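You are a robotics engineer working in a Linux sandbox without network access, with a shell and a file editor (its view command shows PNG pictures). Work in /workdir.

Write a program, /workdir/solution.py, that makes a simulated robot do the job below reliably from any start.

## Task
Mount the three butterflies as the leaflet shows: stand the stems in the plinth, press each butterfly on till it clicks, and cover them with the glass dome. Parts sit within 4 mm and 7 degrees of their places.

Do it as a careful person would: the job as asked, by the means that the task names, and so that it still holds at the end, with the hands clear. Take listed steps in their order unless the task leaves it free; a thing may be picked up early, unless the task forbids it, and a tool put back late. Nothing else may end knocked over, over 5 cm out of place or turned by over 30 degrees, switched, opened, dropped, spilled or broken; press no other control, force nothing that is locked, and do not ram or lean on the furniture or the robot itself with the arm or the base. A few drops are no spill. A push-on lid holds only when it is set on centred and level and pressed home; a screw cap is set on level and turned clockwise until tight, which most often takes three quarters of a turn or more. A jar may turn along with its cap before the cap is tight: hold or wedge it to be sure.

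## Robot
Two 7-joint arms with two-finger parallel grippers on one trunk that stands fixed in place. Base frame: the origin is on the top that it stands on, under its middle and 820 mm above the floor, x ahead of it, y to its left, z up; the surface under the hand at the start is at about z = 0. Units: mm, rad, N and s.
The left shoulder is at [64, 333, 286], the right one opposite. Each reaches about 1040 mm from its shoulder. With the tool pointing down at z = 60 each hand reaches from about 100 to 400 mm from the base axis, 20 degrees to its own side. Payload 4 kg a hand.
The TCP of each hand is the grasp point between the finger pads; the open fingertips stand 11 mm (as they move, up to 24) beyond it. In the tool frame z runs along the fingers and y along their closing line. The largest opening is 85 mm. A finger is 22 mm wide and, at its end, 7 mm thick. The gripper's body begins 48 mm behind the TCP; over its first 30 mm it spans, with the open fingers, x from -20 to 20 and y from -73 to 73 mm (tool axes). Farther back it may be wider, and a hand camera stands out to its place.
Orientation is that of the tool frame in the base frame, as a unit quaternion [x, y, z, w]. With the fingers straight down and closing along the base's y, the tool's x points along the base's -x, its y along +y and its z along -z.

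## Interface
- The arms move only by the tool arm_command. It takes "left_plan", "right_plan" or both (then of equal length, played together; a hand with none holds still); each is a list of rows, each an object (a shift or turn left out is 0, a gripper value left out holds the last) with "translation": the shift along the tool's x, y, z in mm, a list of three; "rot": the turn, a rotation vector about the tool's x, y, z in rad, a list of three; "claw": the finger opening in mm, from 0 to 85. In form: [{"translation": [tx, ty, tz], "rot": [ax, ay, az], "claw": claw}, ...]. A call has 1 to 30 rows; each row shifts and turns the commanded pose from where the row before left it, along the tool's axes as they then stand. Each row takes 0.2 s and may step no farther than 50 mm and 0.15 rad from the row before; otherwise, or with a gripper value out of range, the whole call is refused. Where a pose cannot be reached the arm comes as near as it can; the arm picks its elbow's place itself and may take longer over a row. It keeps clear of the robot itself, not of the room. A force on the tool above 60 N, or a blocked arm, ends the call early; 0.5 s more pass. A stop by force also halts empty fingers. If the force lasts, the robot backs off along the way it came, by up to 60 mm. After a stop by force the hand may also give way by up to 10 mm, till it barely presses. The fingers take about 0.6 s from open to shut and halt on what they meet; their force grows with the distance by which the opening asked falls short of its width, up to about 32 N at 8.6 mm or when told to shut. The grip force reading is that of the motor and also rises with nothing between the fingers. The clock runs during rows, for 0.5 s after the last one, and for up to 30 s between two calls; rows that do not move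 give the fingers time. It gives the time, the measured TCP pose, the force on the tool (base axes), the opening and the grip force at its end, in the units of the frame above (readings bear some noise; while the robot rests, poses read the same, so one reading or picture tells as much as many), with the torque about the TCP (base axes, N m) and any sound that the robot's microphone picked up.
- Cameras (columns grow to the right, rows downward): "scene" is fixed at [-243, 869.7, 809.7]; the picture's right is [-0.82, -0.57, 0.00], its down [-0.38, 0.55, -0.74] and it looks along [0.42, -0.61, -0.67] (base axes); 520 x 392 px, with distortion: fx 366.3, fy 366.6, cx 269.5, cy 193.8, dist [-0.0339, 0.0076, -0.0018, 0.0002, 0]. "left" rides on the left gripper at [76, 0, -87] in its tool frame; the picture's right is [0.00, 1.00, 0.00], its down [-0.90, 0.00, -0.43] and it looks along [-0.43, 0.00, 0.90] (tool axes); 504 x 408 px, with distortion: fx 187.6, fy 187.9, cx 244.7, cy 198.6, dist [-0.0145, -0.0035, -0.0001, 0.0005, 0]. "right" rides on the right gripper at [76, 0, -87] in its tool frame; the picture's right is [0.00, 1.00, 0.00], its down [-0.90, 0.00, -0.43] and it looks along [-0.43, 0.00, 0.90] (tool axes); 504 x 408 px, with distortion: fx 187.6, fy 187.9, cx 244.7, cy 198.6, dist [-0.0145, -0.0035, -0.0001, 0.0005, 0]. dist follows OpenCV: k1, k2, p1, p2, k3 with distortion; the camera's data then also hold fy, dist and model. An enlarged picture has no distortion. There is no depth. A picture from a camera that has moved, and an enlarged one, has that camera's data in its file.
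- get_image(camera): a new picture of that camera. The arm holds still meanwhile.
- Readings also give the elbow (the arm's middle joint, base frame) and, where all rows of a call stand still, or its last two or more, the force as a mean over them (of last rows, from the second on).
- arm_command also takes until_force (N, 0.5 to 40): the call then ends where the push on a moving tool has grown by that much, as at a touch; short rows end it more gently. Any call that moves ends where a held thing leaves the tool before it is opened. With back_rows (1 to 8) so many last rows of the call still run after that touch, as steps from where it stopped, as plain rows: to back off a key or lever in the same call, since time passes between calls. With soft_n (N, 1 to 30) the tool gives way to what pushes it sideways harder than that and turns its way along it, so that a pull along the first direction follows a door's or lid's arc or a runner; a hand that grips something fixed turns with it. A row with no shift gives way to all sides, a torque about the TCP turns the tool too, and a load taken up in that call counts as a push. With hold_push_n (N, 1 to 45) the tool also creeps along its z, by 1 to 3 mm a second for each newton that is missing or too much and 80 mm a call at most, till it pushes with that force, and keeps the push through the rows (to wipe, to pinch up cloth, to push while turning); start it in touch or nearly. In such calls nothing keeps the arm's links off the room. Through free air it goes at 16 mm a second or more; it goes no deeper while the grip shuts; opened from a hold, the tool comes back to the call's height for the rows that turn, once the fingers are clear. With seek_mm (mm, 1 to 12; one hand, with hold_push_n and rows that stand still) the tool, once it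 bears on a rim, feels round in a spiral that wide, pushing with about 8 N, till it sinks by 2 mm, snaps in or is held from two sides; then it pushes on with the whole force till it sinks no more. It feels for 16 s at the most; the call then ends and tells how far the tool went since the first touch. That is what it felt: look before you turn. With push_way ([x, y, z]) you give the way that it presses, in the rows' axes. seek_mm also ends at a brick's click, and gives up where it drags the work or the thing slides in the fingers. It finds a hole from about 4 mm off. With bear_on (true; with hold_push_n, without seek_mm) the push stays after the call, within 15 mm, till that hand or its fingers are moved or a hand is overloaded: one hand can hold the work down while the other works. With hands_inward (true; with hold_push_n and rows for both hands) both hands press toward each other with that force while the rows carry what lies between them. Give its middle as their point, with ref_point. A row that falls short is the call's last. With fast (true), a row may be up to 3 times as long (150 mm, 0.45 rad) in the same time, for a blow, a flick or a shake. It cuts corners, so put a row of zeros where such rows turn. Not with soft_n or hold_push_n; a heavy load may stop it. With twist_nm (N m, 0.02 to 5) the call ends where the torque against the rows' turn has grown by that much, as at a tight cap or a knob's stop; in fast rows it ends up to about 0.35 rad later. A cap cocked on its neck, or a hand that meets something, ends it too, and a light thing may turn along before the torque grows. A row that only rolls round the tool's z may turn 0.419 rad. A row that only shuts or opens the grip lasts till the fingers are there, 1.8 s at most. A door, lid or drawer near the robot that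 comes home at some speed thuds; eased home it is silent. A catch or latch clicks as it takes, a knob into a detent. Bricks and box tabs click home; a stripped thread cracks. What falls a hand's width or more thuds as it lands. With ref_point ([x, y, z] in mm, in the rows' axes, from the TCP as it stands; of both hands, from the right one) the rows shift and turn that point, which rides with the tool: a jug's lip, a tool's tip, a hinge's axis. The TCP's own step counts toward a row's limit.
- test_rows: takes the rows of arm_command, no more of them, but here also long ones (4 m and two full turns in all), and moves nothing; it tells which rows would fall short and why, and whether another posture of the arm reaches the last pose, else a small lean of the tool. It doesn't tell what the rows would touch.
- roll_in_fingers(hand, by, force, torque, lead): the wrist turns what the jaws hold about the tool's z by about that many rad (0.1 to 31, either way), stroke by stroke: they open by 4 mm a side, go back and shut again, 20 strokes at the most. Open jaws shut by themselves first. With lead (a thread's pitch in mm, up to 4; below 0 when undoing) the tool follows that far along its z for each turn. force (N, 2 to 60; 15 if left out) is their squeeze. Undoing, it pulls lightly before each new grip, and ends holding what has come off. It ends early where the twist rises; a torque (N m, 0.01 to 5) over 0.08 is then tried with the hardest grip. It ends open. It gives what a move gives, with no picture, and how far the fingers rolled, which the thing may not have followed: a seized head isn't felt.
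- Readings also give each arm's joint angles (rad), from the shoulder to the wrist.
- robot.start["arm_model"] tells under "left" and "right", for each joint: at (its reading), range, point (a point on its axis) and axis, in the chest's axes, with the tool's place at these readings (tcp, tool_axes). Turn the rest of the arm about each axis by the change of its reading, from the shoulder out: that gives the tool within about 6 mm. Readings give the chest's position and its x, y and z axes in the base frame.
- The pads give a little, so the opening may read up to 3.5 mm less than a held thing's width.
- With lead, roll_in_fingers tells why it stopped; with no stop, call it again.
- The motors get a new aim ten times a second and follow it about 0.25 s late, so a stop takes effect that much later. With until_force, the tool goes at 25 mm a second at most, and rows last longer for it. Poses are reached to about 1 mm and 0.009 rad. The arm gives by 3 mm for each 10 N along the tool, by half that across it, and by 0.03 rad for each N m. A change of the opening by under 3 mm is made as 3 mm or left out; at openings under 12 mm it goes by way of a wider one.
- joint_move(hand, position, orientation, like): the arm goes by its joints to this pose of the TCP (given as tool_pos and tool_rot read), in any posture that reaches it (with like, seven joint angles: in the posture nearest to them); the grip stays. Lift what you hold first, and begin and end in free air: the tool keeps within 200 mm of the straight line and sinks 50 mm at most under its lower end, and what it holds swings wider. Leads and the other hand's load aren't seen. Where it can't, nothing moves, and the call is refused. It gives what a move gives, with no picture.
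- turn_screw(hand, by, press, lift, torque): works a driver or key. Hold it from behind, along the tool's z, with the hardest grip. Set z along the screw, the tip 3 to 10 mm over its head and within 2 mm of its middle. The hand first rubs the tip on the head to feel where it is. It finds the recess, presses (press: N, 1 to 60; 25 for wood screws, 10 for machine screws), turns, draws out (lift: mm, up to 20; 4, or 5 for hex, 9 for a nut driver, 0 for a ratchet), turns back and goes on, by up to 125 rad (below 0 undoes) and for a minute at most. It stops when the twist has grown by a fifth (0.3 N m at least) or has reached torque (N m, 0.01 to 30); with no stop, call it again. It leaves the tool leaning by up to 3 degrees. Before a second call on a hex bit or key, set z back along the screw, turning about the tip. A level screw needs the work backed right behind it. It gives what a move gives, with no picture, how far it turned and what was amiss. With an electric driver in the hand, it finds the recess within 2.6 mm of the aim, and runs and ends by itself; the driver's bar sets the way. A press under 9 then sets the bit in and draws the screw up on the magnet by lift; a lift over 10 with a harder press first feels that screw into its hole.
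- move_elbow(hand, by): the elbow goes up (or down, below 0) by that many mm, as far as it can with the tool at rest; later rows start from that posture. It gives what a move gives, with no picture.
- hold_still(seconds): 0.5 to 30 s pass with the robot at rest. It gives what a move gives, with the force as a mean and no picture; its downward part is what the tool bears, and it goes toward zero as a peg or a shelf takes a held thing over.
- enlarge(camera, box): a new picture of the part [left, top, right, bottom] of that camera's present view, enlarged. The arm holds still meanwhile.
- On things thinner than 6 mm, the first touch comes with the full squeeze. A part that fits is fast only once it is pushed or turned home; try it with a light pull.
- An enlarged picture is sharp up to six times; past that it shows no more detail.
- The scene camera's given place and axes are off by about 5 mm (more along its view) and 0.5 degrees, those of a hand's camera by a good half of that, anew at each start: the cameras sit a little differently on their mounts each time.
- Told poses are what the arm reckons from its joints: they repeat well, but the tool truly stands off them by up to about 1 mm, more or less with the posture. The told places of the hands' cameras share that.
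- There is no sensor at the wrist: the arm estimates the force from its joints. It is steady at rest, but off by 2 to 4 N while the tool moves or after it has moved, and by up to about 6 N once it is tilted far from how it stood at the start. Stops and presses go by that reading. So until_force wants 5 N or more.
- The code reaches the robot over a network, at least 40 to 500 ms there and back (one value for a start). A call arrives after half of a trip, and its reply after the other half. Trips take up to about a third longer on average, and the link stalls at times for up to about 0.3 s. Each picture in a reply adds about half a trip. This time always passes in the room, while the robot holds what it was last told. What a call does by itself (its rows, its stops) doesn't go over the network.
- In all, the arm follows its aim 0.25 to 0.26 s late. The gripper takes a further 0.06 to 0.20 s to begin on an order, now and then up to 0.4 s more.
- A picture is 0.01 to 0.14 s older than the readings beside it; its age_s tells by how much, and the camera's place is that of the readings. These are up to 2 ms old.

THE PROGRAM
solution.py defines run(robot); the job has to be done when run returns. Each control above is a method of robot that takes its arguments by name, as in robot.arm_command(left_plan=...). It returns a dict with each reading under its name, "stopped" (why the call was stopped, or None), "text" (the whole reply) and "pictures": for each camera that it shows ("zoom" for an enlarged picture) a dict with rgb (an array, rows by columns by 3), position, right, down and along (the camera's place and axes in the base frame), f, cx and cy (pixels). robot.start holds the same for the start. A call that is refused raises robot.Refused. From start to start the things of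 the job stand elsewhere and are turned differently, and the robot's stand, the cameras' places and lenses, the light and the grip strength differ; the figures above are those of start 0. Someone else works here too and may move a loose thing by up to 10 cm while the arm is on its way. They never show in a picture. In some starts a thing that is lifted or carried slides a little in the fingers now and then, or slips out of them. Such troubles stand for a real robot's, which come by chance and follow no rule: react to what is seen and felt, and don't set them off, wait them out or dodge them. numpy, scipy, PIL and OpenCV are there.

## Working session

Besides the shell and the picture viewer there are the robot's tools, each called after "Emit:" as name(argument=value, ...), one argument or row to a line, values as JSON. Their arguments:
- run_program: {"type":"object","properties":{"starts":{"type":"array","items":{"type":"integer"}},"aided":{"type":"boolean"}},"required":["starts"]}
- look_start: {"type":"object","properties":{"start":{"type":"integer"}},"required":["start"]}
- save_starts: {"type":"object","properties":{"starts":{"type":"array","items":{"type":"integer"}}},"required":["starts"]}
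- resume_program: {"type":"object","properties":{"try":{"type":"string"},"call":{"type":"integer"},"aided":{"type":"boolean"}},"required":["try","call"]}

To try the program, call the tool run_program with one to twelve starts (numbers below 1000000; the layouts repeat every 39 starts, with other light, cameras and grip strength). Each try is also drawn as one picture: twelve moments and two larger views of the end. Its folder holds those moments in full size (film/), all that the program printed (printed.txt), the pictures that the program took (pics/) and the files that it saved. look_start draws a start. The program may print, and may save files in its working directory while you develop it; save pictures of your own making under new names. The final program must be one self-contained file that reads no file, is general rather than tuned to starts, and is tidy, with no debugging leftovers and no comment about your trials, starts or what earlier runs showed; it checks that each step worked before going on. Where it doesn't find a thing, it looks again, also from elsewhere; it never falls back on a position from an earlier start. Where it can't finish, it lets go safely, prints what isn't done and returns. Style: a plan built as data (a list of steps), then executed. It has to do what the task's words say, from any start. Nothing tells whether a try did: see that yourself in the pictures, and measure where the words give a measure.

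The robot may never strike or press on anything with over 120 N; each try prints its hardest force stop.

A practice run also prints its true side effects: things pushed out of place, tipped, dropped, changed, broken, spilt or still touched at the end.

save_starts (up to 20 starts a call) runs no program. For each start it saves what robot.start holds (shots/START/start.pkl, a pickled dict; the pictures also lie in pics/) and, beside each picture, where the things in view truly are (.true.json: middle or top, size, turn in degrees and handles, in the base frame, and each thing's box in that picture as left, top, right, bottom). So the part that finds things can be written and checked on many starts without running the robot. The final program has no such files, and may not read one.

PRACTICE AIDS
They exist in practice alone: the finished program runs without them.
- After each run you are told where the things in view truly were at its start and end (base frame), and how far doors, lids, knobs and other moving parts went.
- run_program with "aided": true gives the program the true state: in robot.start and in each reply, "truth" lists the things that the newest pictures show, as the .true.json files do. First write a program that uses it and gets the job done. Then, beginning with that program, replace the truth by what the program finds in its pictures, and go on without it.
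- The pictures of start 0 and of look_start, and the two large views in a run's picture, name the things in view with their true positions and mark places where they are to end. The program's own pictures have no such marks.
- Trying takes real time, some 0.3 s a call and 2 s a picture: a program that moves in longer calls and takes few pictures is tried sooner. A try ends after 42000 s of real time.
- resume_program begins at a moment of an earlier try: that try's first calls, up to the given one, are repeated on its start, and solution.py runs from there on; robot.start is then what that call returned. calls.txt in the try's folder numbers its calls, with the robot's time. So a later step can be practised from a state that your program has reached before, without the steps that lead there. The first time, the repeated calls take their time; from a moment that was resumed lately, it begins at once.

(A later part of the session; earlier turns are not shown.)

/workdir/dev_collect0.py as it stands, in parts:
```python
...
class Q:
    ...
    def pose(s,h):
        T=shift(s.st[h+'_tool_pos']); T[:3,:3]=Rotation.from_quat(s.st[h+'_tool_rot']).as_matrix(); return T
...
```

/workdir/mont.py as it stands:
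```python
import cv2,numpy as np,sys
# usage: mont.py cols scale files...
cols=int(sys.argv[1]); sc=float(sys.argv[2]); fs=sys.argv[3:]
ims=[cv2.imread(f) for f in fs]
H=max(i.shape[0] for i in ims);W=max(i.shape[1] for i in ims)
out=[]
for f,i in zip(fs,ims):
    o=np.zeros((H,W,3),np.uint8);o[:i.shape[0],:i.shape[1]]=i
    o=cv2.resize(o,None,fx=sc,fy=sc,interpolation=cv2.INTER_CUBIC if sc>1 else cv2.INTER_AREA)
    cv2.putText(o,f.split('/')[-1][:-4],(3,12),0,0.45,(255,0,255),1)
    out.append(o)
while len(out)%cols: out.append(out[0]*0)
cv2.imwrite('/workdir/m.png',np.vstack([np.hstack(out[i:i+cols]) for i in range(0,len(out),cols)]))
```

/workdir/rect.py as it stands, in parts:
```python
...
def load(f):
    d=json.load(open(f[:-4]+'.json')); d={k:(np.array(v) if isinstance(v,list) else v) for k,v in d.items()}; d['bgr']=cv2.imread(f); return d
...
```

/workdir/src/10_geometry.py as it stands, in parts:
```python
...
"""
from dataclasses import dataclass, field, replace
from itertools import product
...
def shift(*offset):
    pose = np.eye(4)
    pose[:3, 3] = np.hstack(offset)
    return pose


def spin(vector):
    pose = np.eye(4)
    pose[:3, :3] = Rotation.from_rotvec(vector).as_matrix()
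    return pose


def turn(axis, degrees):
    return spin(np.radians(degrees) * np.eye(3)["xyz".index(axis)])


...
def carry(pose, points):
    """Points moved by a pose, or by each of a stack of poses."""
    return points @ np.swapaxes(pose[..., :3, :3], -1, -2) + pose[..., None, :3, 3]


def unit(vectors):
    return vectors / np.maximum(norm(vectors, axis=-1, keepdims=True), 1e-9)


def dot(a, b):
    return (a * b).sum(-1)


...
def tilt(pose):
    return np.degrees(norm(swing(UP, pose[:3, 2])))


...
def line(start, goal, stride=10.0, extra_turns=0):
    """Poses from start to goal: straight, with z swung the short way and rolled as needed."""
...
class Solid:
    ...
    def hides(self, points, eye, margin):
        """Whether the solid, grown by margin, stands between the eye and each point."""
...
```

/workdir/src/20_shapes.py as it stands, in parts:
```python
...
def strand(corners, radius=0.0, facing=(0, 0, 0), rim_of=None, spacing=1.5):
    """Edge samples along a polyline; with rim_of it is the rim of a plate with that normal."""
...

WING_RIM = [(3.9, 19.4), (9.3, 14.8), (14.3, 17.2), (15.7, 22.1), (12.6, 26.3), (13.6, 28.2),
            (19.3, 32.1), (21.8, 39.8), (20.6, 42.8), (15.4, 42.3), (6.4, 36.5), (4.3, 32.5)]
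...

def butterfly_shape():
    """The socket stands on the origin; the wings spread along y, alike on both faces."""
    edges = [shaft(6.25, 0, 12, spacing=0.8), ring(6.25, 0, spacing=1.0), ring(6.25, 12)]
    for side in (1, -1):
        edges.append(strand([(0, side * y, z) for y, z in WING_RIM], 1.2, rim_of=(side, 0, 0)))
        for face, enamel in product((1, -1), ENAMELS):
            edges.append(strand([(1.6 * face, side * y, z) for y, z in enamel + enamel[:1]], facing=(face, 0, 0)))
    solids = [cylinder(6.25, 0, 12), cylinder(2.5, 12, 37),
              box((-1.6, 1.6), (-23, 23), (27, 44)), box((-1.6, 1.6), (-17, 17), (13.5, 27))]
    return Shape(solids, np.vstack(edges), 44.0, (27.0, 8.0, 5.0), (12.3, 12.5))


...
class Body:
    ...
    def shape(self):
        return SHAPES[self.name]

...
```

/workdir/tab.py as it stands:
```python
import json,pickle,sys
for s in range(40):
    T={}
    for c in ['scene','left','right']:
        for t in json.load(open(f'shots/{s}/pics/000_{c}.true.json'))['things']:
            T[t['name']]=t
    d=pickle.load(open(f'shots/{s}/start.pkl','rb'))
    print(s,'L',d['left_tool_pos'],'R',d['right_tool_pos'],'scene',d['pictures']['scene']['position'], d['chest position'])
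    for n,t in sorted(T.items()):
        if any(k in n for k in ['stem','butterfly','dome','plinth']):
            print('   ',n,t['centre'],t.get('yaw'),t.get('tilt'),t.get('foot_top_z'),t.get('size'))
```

View /workdir/m.png

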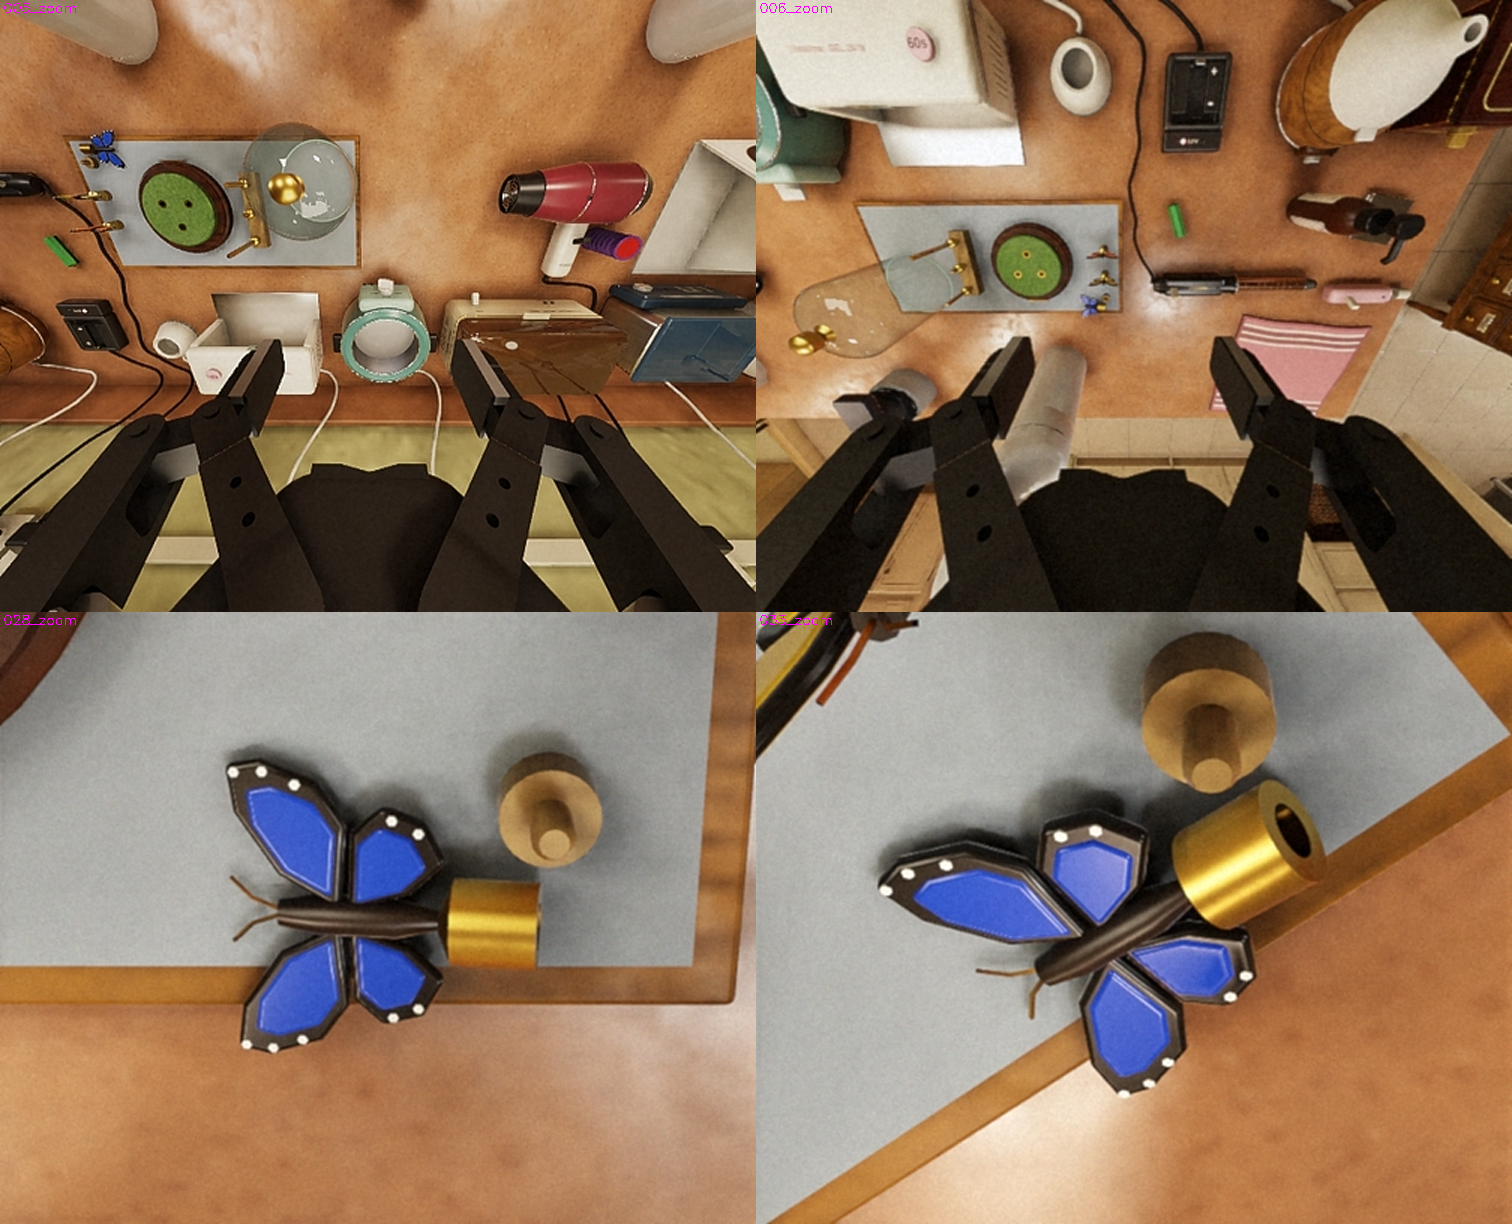

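```bash
cd /workdir; cat > src/30_vision.py <<'EOF'


# -------------------------------------------------------------------------------------- vision

class View:
    """An enlarged picture, its camera's pose, what stood in its way, and how far it may be off."""

    def __init__(self, picture, eye, blockers=(), doubt=0.5):
        self.eye, self.blockers, self.doubt = eye, list(blockers), doubt
        self.f, self.centre = picture["f"], np.array([picture["cx"], picture["cy"]])
        self.rgb = np.float32(picture["rgb"]) / 255
        self.lab = cv2.GaussianBlur(cv2.cvtColor(self.rgb, cv2.COLOR_RGB2Lab), (0, 0), 0.9)

    def pixels(self, points):
        local = (points - self.eye[:3, 3]) @ self.eye[:3, :3]
        return self.centre + self.f * local[..., :2] / np.maximum(local[..., 2:], 1)

    def read(self, image, points):
        """The image's values at a table of points in space."""
        return cv2.remap(image, np.float32(self.pixels(points)), None, cv2.INTER_LINEAR,
                         borderMode=cv2.BORDER_REPLICATE)

    def shows(self, points, scenery=()):
        pixels = self.pixels(points)
        shown = ((pixels > 3) & (pixels < np.array(self.rgb.shape[1::-1]) - 4)).all(1)
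        for solid in [*self.blockers, *scenery]:
            if not solid.is_clear:
                shown &= ~solid.hides(points, self.eye[:3, 3], 0.0)
        return shown


def outline(body, eye):
    """The body's edges as seen from the eye: points, unit vectors along and across, weights."""
    points, along, outside, facing, radius = np.split(body.shape.edges, [3, 6, 9, 12], axis=1)
    eye = (eye - body.pose[:3, 3]) @ body.pose[:3, :3]
    rays = unit(points - eye)
    across = np.cross(along, rays)
    weights = norm(across, axis=1)
    across = unit(across)
    points = points + radius * across
    keep = (weights > 0.3) & (dot(across, outside) >= 0) & (dot(facing, rays) <= -0.3 * norm(facing, axis=1))
    for solid in body.shape.solids:
        if solid.is_round and not solid.is_clear:
            keep &= ~solid.hides(points, eye, -0.3)
    turned = body.pose[:3, :3].T
    return carry(body.pose, points[keep]), np.cross(rays, across)[keep] @ turned, across[keep] @ turned, weights[keep]


def edge_marks(view, points, along, across, reach, most=6):
    """Offsets (mm) and strengths (0 to 1) of the picture's edges within reach across each point."""
    pixel = np.median(norm(points - view.eye[:3, 3], axis=1)) / view.f
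    count = int(reach / (0.7 * pixel)) + 6
    offsets = np.arange(-count, count + 1) * 0.7 * pixel
    middle = points[:, None] + offsets[:, None] * across[:, None]
    strips = np.stack([view.read(view.lab, middle + k * 1.5 * pixel * along[:, None]) for k in (-1, 0, 1)])
    steep = norm(np.gradient(strips.mean(0), axis=1), axis=2) / 0.7
    askew = norm(strips[2] - strips[0], axis=2) / 3
    before, here, after = steep[:, :-2], steep[:, 1:-1], steep[:, 2:]
    clean = np.maximum(here ** 2 - 3 * askew[:, 1:-1] ** 2, 0) * ((here > before) & (here >= after))
    places = offsets[1:-1] + 0.35 * pixel * (after - before) / np.maximum(2 * here - before - after, 1e-6)
    best = np.argsort(-clean, axis=1)[:, :most]
    clean = np.take_along_axis(clean, best, 1)
    return np.take_along_axis(places, best, 1) * (clean > 0), clean / (clean + 1.5 ** 2), np.full(len(points), pixel)


def twist(amounts):
    return shift(amounts[:3]) @ spin(amounts[3:])


def lever(frame, points, across):
    """How far each small shift and turn of the frame moves the points across their edges."""
    return np.c_[across @ frame[:3, :3], np.cross(points - frame[:3, 3], across) @ frame[:3, :3]]


def settle(levers, places, strengths, weights, sharpness, starts, blurs):
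    """From each start, pull the model onto the nearest edges; the best end and its matches."""
    def agreement(x, blur):
        width = np.maximum(sharpness, blur)
        miss = np.float32((places - (x @ levers.T)[..., None]) / width[:, None])
        return strengths * np.exp(-0.5 * miss * miss), width

    def merit(x, blur):
        return agreement(x, blur)[0].max(2) @ weights - 0.5 * dot(x, x)

    x = starts[np.argsort(-merit(starts, blurs[0]))[:24]]
    for blur in np.repeat(blurs, 3):
        votes, width = agreement(x, blur)
        votes *= (weights / width ** 2)[:, None] / (votes.sum(2, keepdims=True) + 0.3)
        stiffness = (levers.T * votes.sum(2)[:, None]) @ levers + np.eye(x.shape[1])
        x = np.linalg.solve(stiffness, ((votes * places).sum(2) @ levers)[..., None])[..., 0]
    best = x[np.argmax(merit(x, 0))]
    return best, agreement(best[None], 1.5 * sharpness)[0].max(2)[0]


@dataclass
class Fit:
    body: Body
    shares: np.ndarray    # for each view, the share of the visible outline that lies on edges
    seen: np.ndarray      # for each view, the share of the outline that is not hidden
    slips: np.ndarray     # for each view, the twist by which its camera was off

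    @property
    def quality(self):
        return self.shares @ self.seen / max(self.seen.sum(), 0.4)


def fit(body, spread, views, scenery=(), pivot=None, mount_spread=None):
    """Move the body till its outline lies on the views' edges.

    spread tells how far it may be off along and round the pivot's axes (mm, degrees).  Each view
    may be off by its own doubt, and with mount_spread all views may share an error of the camera.
    """
    pivot = body.pose if pivot is None else pivot
    blocks = [spread, mount_spread or [0] * 6] + [[view.doubt] * 3 + [0] * 3 for view in views]
    scales = np.array(blocks, float) * np.r_[1, 1, 1, np.radians([1, 1, 1])]
    x, dice, eyes = np.zeros(scales.size), np.random.default_rng(0), [view.eye for view in views]
    shares, seen = np.zeros(len(views)), np.zeros(len(views))

    def state():
        amounts = x.reshape(-1, 6) * scales
        frame = pivot @ twist(amounts[0])
        return frame, Body(body.name, frame @ inv(pivot) @ body.pose), amounts[1] + amounts[2:]

    for looseness in (1.0, 0.25, 0.0):
        frame, moved, slips = state()
        parts, scatter = [], 0.0
        for index, view in enumerate(views):
            view = copy(view)
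            view.eye = eyes[index] @ twist(slips[index])
            points, along, across, weights = outline(moved, view.eye[:3, 3])
            shown = view.shows(points, scenery)
            seen[index] = weights[shown].sum() / weights.sum() if shown.sum() > 5 else 0
            if seen[index]:
                points, along, across, weights = points[shown], along[shown], across[shown], weights[shown]
                levers = np.zeros((len(points), *scales.shape))
                levers[:, 0] = lever(frame, points, across)
                levers[:, 1] = levers[:, 2 + index] = -lever(view.eye, points, across)
                levers = (levers * scales).reshape(len(points), -1)
                scatter = max(scatter, looseness * np.percentile(norm(levers, axis=1), 80))
                places, strengths, pixel = edge_marks(view, points, along, across, 1 + 2.5 * scatter)
                parts.append((levers, places + (levers @ x)[:, None], strengths, weights,
                              np.hypot(0.5 * pixel, 0.15), np.full(len(points), index)))
        if not parts:
            break
        *tables, owners = map(np.concatenate, zip(*parts))
        starts = x + looseness * np.linspace(0, 1.3, 1500 if looseness else 1)[:, None] ** 0.5 * dice.normal(
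            size=(1500 if looseness else 1, x.size))
        x, matches = settle(*tables, starts, scatter * np.array([0.3, 0.15, 0.07, 0]))
        shares = np.bincount(owners, matches * tables[3], len(views)) / np.maximum(
            np.bincount(owners, tables[3], len(views)), 1e-9)
    _, moved, slips = state()
    return Fit(moved, shares, seen, slips)
EOF
sed -i 's/^from dataclasses import/from copy import copy\nfrom dataclasses import/' src/10_geometry.py
cat > dv.py <<'EOF'
import glob,json,pickle,time,sys
exec(''.join(open(f).read() for f in sorted(glob.glob('/workdir/src/[1-3]*.py'))))
def eye_of(p):
    E=np.eye(4); R=np.array([p['right'],p['down'],p['along']],float).T; u,s,vt=np.linalg.svd(R); E[:3,:3]=u@vt; E[:3,3]=p['position']; return E
def vload(f,doubt=0.5):
    p=json.load(open(f[:-4]+'.json')); p['rgb']=cv2.imread(f)[...,::-1]; return View(p,eye_of(p),[],doubt)
def draw(view,bodies,slip=None,sc=2,scenery=(),crop=False,solids=()):
    v=copy(view)
    if slip is not None: v.eye=view.eye@twist(slip)
    im=cv2.resize(np.uint8(np.clip(view.rgb[...,::-1]*255,0,255)),None,fx=sc,fy=sc,interpolation=cv2.INTER_CUBIC)
    allp=[]
    for b in bodies:
        P,al,ac,w=outline(b,v.eye[:3,3]); sh=v.shows(P,scenery); uv=(v.pixels(P)+.5)*sc-.5
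        for q,s in zip(uv,sh):
            if abs(q).max()<5000: cv2.circle(im,tuple(int(round(t*16)) for t in q),16,(255,0,255) if s else (255,255,0),-1,cv2.LINE_AA,4)
        allp.append(uv)
    for s in solids:
        if s.is_round:
            a=np.linspace(0,2*np.pi,25); L=[np.c_[s.half[0]*np.cos(a),s.half[0]*np.sin(a),0*a+z*s.half[2]] for z in (-1,1)]
        else:
            L=[np.array([[1,1,z],[1,-1,z],[-1,-1,z],[-1,1,z],[1,1,z]])*s.half for z in (-1,1)]+[np.array([[x,y,-1],[x,y,1]])*s.half for x in(-1,1) for y in (-1,1)]
        for l in L:
            P=carry(s.frame,l)
            if (((P-v.eye[:3,3])@v.eye[:3,2])>5).all(): cv2.polylines(im,[np.int32((v.pixels(P)+.5)*sc)],False,(0,255,0),1)
    if crop and allp:
        a=np.vstack(allp); lo=np.maximum(a.min(0)-25,0).astype(int); hi=(a.max(0)+25).astype(int); c=im[lo[1]:max(hi[1],0),lo[0]:max(hi[0],0)]
        if c.size: im=c
    return im
def sheet(ims,W=1500,name='m.png'):
    rows=[];cur=[];w=0
    for i in ims:
        if w+i.shape[1]>W and cur: rows.append(cur);cur=[];w=0
        cur.append(i);w+=i.shape[1]+3
    rows.append(cur)
    R=[np.hstack([np.pad(i,((0,max(j.shape[0] for j in r)-i.shape[0]+3),(0,3),(0,0))) for i in r]) for r in rows]
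    M=max(r.shape[1] for r in R)
    cv2.imwrite('/workdir/'+name,np.vstack([np.pad(r,((0,0),(0,M-r.shape[1]),(0,0))) for r in R]))
def desc(b): return f"{b.name} {np.round(b.pose[:3,3],2)} z{np.round(b.pose[:3,2],3)} tilt {tilt(b.pose):.1f} yaw {np.degrees(np.arctan2(-b.pose[0,1],b.pose[1,1])):.1f}"
np.set_printoptions(precision=2,suppress=True,linewidth=160)
EOF
cat > t1.py <<'EOF'
from dv import *
V=[vload(f'runs/012_start14/pics/{n}_zoom.png') for n in ['028','030','033','035']]
b=Body('blue butterfly',shift(197,-398,13)@turn('z',90)@turn('y',97)@shift(0,0,-22))
t=time.time()
F=fit(b,[3,3,3,8,8,8],V,pivot=b.pose@shift(0,0,22),mount_spread=[2,2,2,.3,.3,.3])
print(time.time()-t,desc(F.body),F.shares,F.seen,F.slips)
sheet([draw(v,[F.body],s,2,crop=True) for v,s in zip(V,F.slips)])
EOF
python t1.py
```

```text
0.5710041522979736 blue butterfly [ 197.08 -420.35   15.05] z[ 0.    0.99 -0.13] tilt 97.6 yaw 89.9 [0.7  0.74 0.75 0.77] [1. 1. 1. 1.] [[-0.94  0.36 -0.41  0.   -0.    0.  ]
 [-1.01  0.3  -0.3   0.   -0.    0.  ]
 [-1.06  0.37 -0.42  0.   -0.    0.  ]
 [-0.83  0.26 -0.45  0.   -0.    0.  ]]
```

View /workdir/m.png

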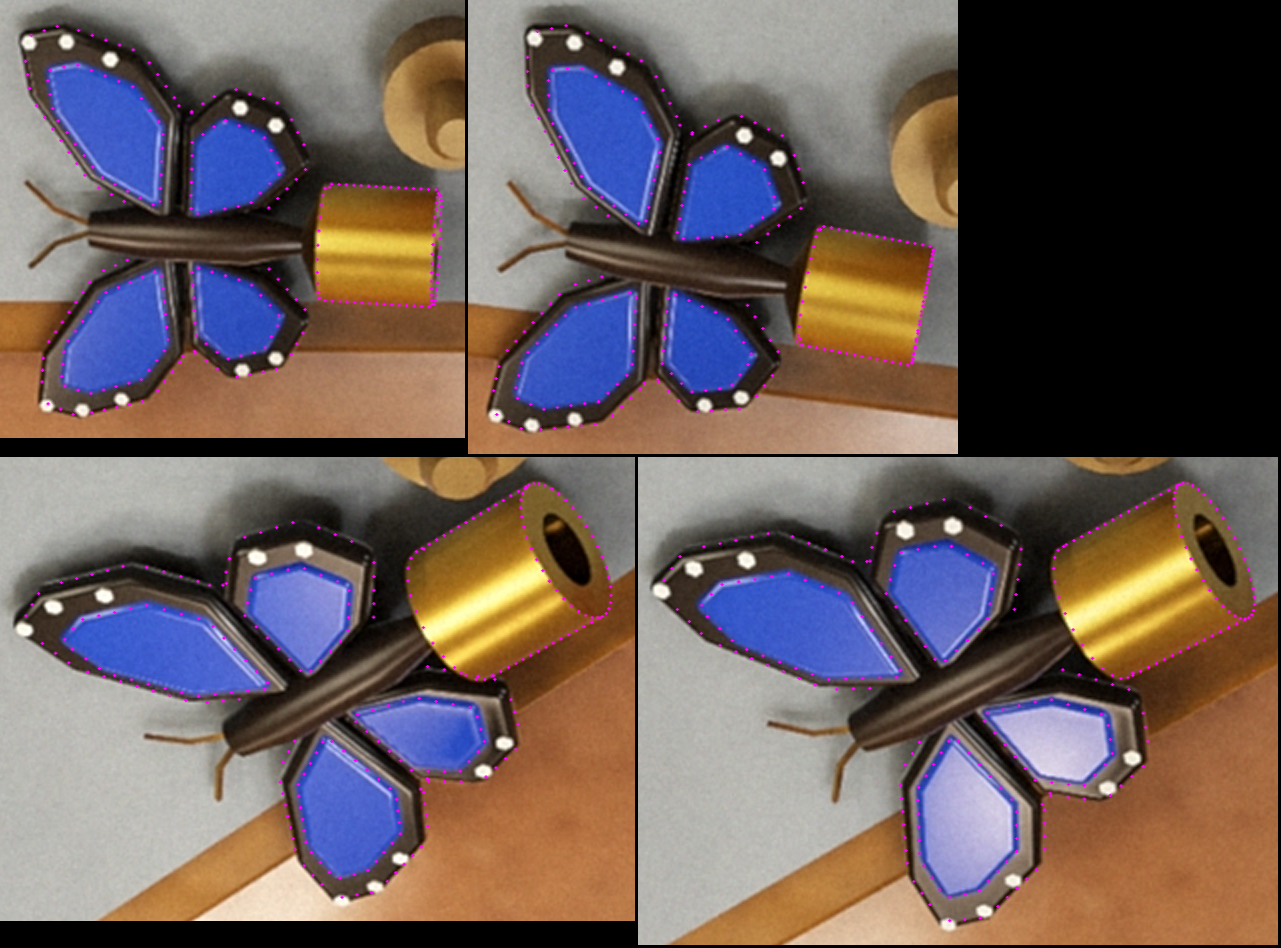

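```bash
cd /workdir; cat >> dv.py <<'EOF'
def rectify(view,frame,ra,rb,s=14,grid=2,slip=None):
    """frame: y right, z up, plane x=0"""
    v=copy(view)
    if slip is not None: v.eye=view.eye@twist(slip)
    A=np.arange(ra[0],ra[1],1/s);Bv=np.arange(rb[1],rb[0],-1/s)
    P=frame[:3,3]+A[None,:,None]*frame[:3,1]+Bv[:,None,None]*frame[:3,2]
    im=np.uint8(np.clip(cv2.remap(v.rgb[...,::-1].copy(),np.float32(v.pixels(P)),None,cv2.INTER_CUBIC),0,1)**.8*255); ov=im.copy()
    for t in range(int(np.ceil(ra[0]/grid))*grid,ra[1],grid):
        x=int(round((t-ra[0])*s)); cv2.line(ov,(x,0),(x,im.shape[0]),(255,255,0),1)
        for o in (im,ov): cv2.putText(o,str(t),(x+1,10),0,.33,(0,0,255))
    for t in range(int(np.ceil(rb[0]/grid))*grid,rb[1],grid):
        y=int(round((rb[1]-t)*s)); cv2.line(ov,(0,y),(im.shape[1],y),(255,255,0),1)
        for o in (im,ov): cv2.putText(o,str(t),(0,y-1),0,.33,(0,0,255))
    return cv2.addWeighted(im,.75,ov,.25,0)
EOF
cat >> t1.py <<'EOF'
sheet([rectify(V[i],F.body.pose@shift(-1.2,0,0),(-8,26),(-2,46),20,2,F.slips[i]) for i in (0,3)])
EOF
python t1.py
```

```text
0.5358560085296631 blue butterfly [ 197.08 -420.35   15.05] z[ 0.    0.99 -0.13] tilt 97.6 yaw 89.9 [0.7  0.74 0.75 0.77] [1. 1. 1. 1.] [[-0.94  0.36 -0.41  0.   -0.    0.  ]
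 [-1.01  0.3  -0.3   0.   -0.    0.  ]
 [-1.06  0.37 -0.42  0.   -0.    0.  ]
 [-0.83  0.26 -0.45  0.   -0.    0.  ]]
```

View /workdir/m.png

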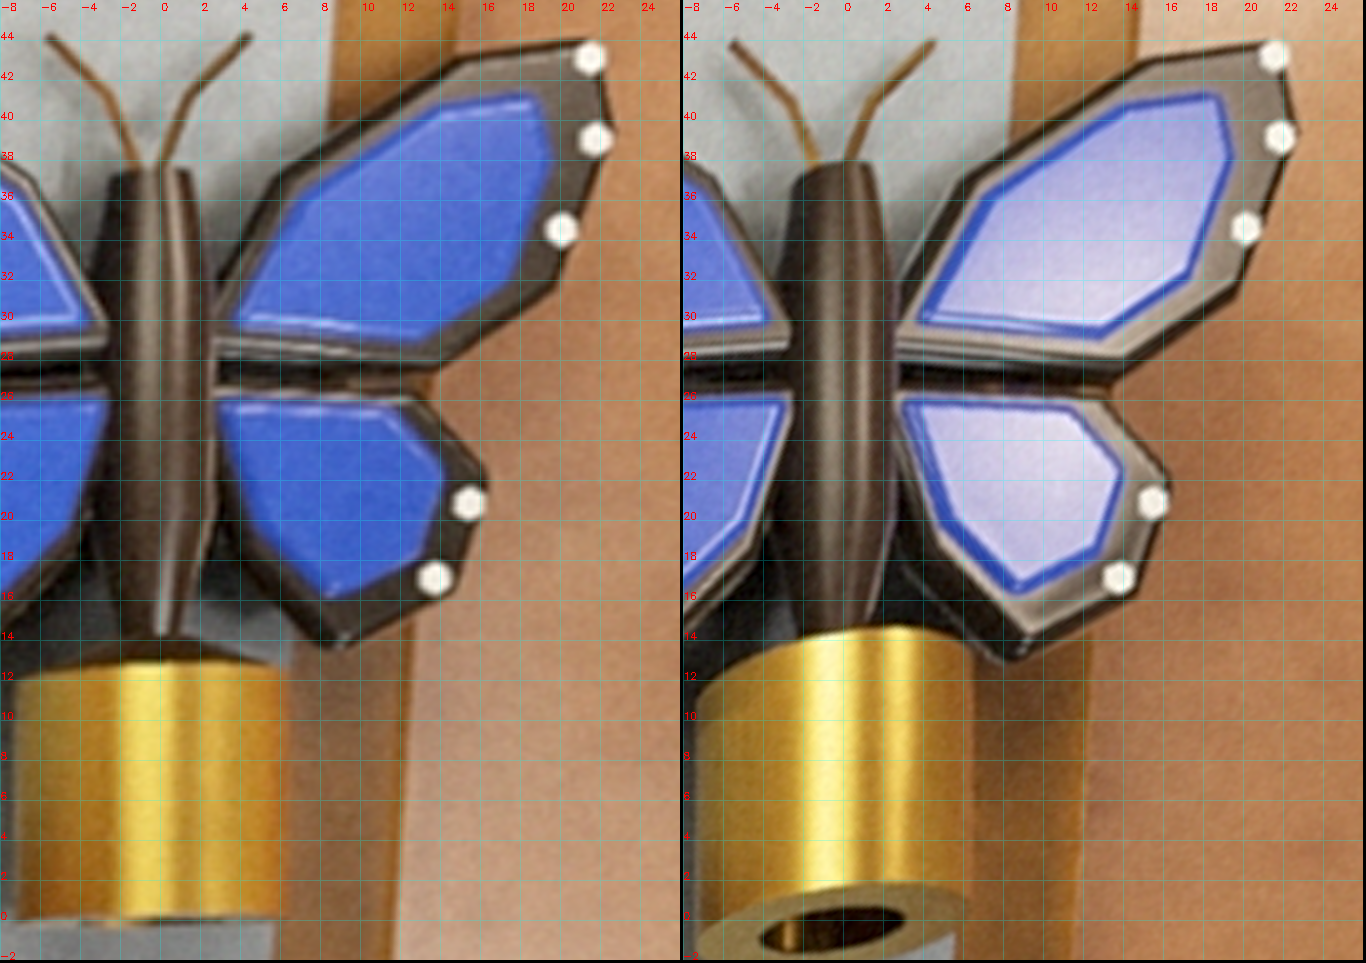

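```bash
cd /workdir; ls runs/007_start3/pics runs/004_start0/pics runs/011_start26/pics runs/008_start26/pics runs/010_start26/pics runs/009_start26/pics| grep -v json | tr '\n' ' '; python mont.py 6 0.5 runs/007_start3/pics/*zoom.png runs/004_start0/pics/*zoom.png runs/011_start26/pics/*zoom.png
```

```text
runs/004_start0/pics: 000_left.png 000_right.png 000_scene.png 001_zoom.png 002_zoom.png 003_zoom.png 005_right.png 006_zoom.png 007_zoom.png 008_zoom.png 009_zoom.png  runs/007_start3/pics: 000_left.png 000_right.png 000_scene.png 005_right.png 006_zoom.png 007_zoom.png 008_zoom.png 013_right.png 014_zoom.png 015_zoom.png 016_zoom.png 022_left.png 023_zoom.png 024_zoom.png 025_zoom.png 026_zoom.png 027_zoom.png  runs/008_start26/pics: 000_left.png 000_right.png 000_scene.png 010_zoom.png 016_zoom.png 017_zoom.png 019_zoom.png 023_right.png 030_zoom.png 036_zoom.png 037_zoom.png 040_zoom.png 043_right.png 050_zoom.png 056_zoom.png 057_zoom.png 060_zoom.png 064_right.png 065_zoom.png  runs/009_start26/pics: 066_zoom.png  runs/010_start26/pics: 067_zoom.png 073_zoom.png 078_zoom.png 083_zoom.png 085_zoom.png 093_zoom.png 098_zoom.png 103_zoom.png 108_zoom.png 113_zoom.png 115_zoom.png 123_zoom.png 127_zoom.png  runs/011_start26/pics: 067_zoom.png 077_zoom.png 085_zoom.png 086_right.png 088_zoom.png 093_zoom.png 098_zoom.png 104_zoom.png 105_right.png 108_zoom.png 112_zoom.png 118_right.png 121_zoom.png 125_right.png 
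```

View /workdir/m.png

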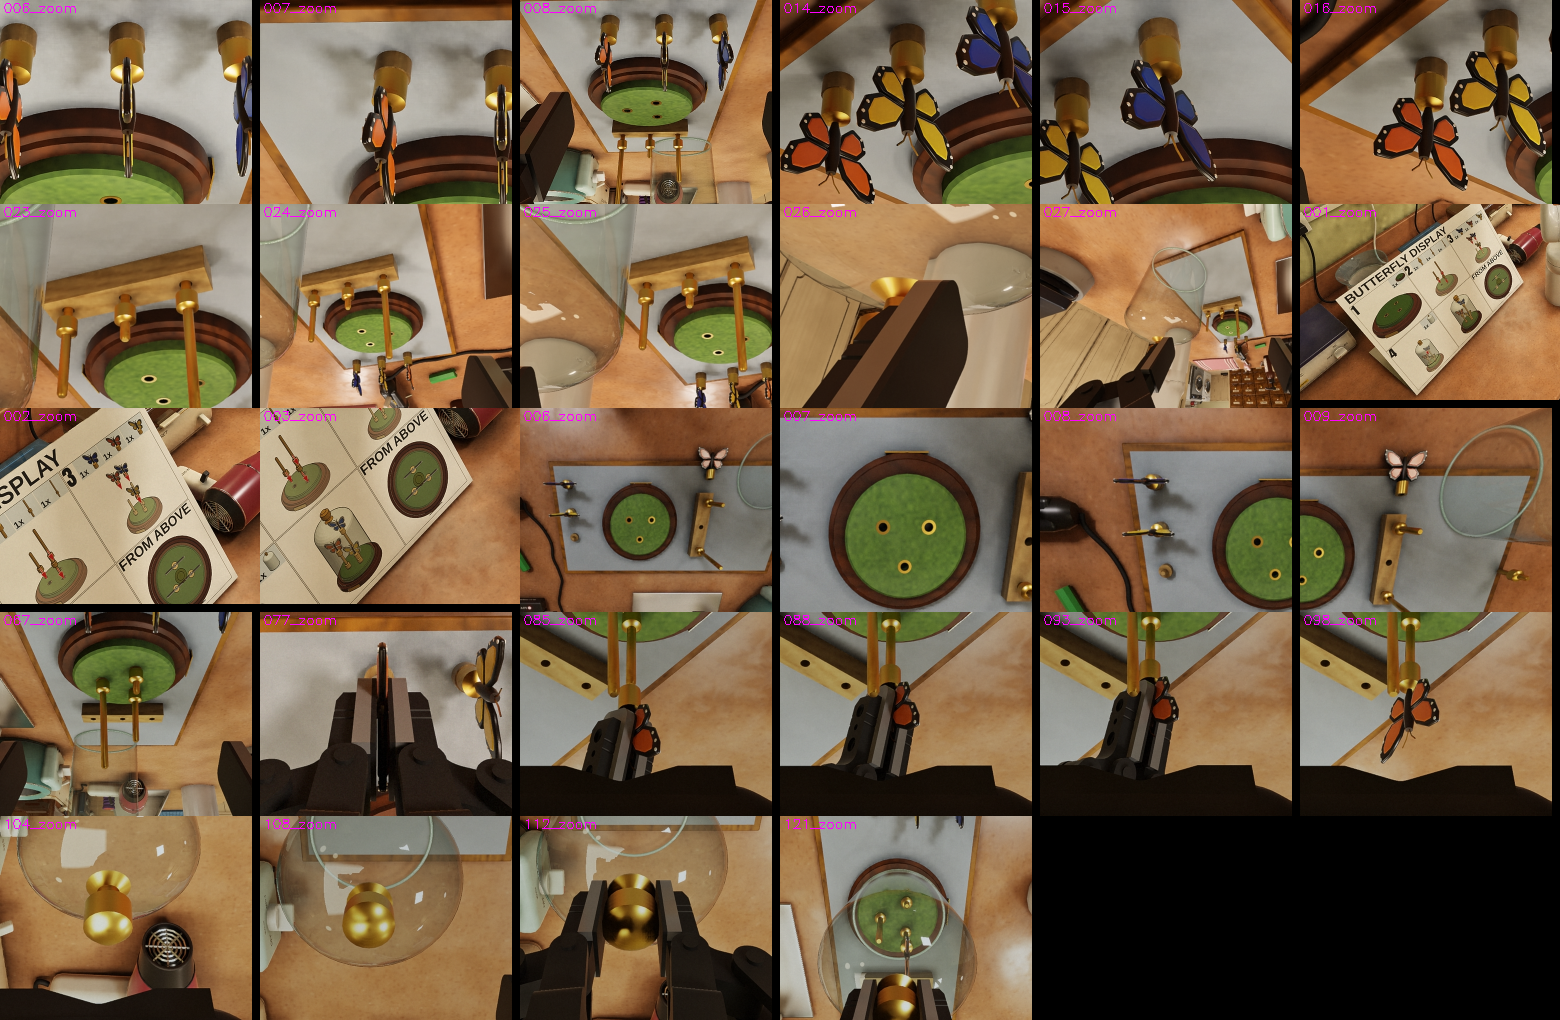

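```bash
cd /workdir; python - <<'EOF'
import re
s=open('src/20_shapes.py').read()
a=s.index('WING_RIM ='); b=s.index('def butterfly_shape')
s=s[:a]+'''WING_RIMS = [[(4.6, 18.6), (9.1, 14.9), (13.9, 16.8), (15.5, 22.1), (12.6, 25.7)],
             [(13.8, 28.7), (19.0, 32.2), (21.6, 39.4), (21.0, 43.1), (14.9, 42.1), (6.3, 36.5), (4.0, 32.0)]]
ENAMELS = [[(3.7, 29.8), (12.8, 29.0), (17.3, 31.9), (19.4, 38.1), (18.7, 41.4), (13.8, 40.7), (6.9, 36.0)],
           [(2.8, 26.1), (4.6, 19.7), (8.6, 16.3), (12.7, 18.2), (13.9, 22.5), (11.3, 25.8)]]


'''+s[b:]
s=s.replace('''        edges.append(strand([(0, side * y, z) for y, z in WING_RIM], 1.2, rim_of=(side, 0, 0)))
''','''        edges += [strand([(0, side * y, z) for y, z in rim], 1.0, rim_of=(side, 0, 0)) for rim in WING_RIMS]
''').replace('1.6 * face','1.3 * face')
open('src/20_shapes.py','w').write(s)
EOF
cat > t2.py <<'EOF'
from dv import *
ims=[]
def show(fs,b,spread,**k):
    V=[vload(f) for f in fs]; t=time.time()
    F=fit(b,spread,V,mount_spread=[1.5,1.5,1.5,.3,.3,.3],**k)
    print(round(time.time()-t,2),desc(F.body),F.shares,F.seen,F.slips[0])
    ims.extend(draw(v,[F.body],s,1.5,crop=True) for v,s in zip(V,F.slips))
P=lambda r,*n:[f'runs/{r}/pics/{i:03d}_zoom.png' for i in n]
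show(P('004_start0',7),Body('plinth',shift(275,-306,8)),[2,2,.1,.1,.1,3])
show(P('007_start3',23,8),Body('plinth',shift(275,-306,8)),[2,2,.1,.1,.1,3])
show(P('007_start3',23,8),Body('long stem',shift(315,-203,12)),[2,2,.1,2,2,0])
show(P('007_start3',23),Body('short stem',shift(277,-203,12)),[2,2,.1,2,2,0])
show(P('007_start3',6,14),Body('yellow butterfly',shift(255,-421,16)),[2,2,.1,2,2,5])
sheet(ims)
EOF
python t2.py; python tab.py | grep -A9 -E "^(3|26) L"
```

```text
0.13 plinth [ 275.77 -305.62    8.01] z[0. 0. 1.] tilt 0.0 yaw 0.2 [0.88] [1.] [-0.24 -1.29  1.57 -0.   -0.   -0.  ]
0.25 plinth [ 274.05 -306.48    7.99] z[-0.  0.  1.] tilt 0.1 yaw 0.2 [0.57 0.7 ] [0.98 1.  ] [-0.16  1.86  0.87  0.01 -0.   -0.  ]
0.13 long stem [ 313.67 -206.63   12.  ] z[-0.01 -0.02  1.  ] tilt 1.1 yaw 0.0 [0.75 0.75] [0.87 0.9 ] [-0.47 -0.64 -0.49 -0.   -0.    0.  ]
0.05 short stem [ 276.68 -203.82   12.  ] z[0.   0.02 1.  ] tilt 1.0 yaw 0.0 [0.64] [1.] [ 0.02 -0.93 -0.    0.   -0.   -0.  ]
0.15 yellow butterfly [ 255.71 -421.15   15.99] z[-0.01 -0.    1.  ] tilt 0.5 yaw 0.4 [0.77 0.76] [1. 1.] [-0.96  2.27 -1.98 -0.   -0.   -0.  ]
3 L [459.2, -17.1, 360.8] R [440.0, -506.4, 275.1] scene [-103.6  -30.3  802.2] [-0.1, 0.1, 285.6]
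    blue enamel butterfly [213.0, -421.0, 38.0] -90.0 0 [16.0, 60.0] [46.0, 12.0, 44.0]
    glass dome [229.0, -84.0, 98.0] 13.0 0 [8.0, 187.0] [111.0, 111.0, 179.0]
    long brass stem [315.0, -203.0, 65.0] -90.0 0 [12.0, 117.0] [13.0, 13.0, 105.0]
    medium brass stem [239.0, -203.0, 50.0] -90.0 0 [12.0, 87.0] [13.0, 13.0, 75.0]
    orange enamel butterfly [297.0, -421.0, 38.0] -90.0 0 [16.0, 60.0] [46.0, 12.0, 44.0]
    short brass stem [277.0, -203.0, 35.0] -90.0 0 [12.0, 57.0] [13.0, 13.0, 45.0]
    yellow enamel butterfly [255.0, -421.0, 38.0] -90.0 0 [16.0, 60.0] [46.0, 12.0, 44.0]
4 L [541.5, -46.4, 280.6] R [426.2, -451.6, 322.1] scene [-86.  -17.  814.7] [0.0, -0.1, 285.7]
    blue enamel butterfly [213.0, -421.0, 38.0] -90.0 0 [16.0, 60.0] [46.0, 12.0, 44.0]
--
26 L [538.7, -69.3, 332.3] R [433.1, -551.1, 352.2] scene [-97.3 -25.6 805.6] [0.1, -0.0, 285.9]
    blue enamel butterfly [213.0, -421.0, 38.0] -90.0 0 [16.0, 60.0] [46.0, 12.0, 44.0]
    glass dome [307.0, -76.0, 98.0] -120.0 0 [8.0, 187.0] [111.0, 111.0, 179.0]
    long brass stem [315.0, -203.0, 65.0] -90.0 0 [12.0, 117.0] [13.0, 13.0, 105.0]
    medium brass stem [239.0, -203.0, 50.0] -90.0 0 [12.0, 87.0] [13.0, 13.0, 75.0]
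    orange enamel butterfly [297.0, -421.0, 38.0] -90.0 0 [16.0, 60.0] [46.0, 12.0, 44.0]
    short brass stem [277.0, -203.0, 35.0] -90.0 0 [12.0, 57.0] [13.0, 13.0, 45.0]
    yellow enamel butterfly [255.0, -421.0, 38.0] -90.0 0 [16.0, 60.0] [46.0, 12.0, 44.0]
27 L [456.7, -52.0, 360.9] R [433.9, -520.0, 285.6] scene [-98.9 -25.4 804.1] [-0.0, 0.2, 285.9]
    blue enamel butterfly [213.0, -421.0, 38.0] -90.0 0 [16.0, 60.0] [46.0, 12.0, 44.0]
```

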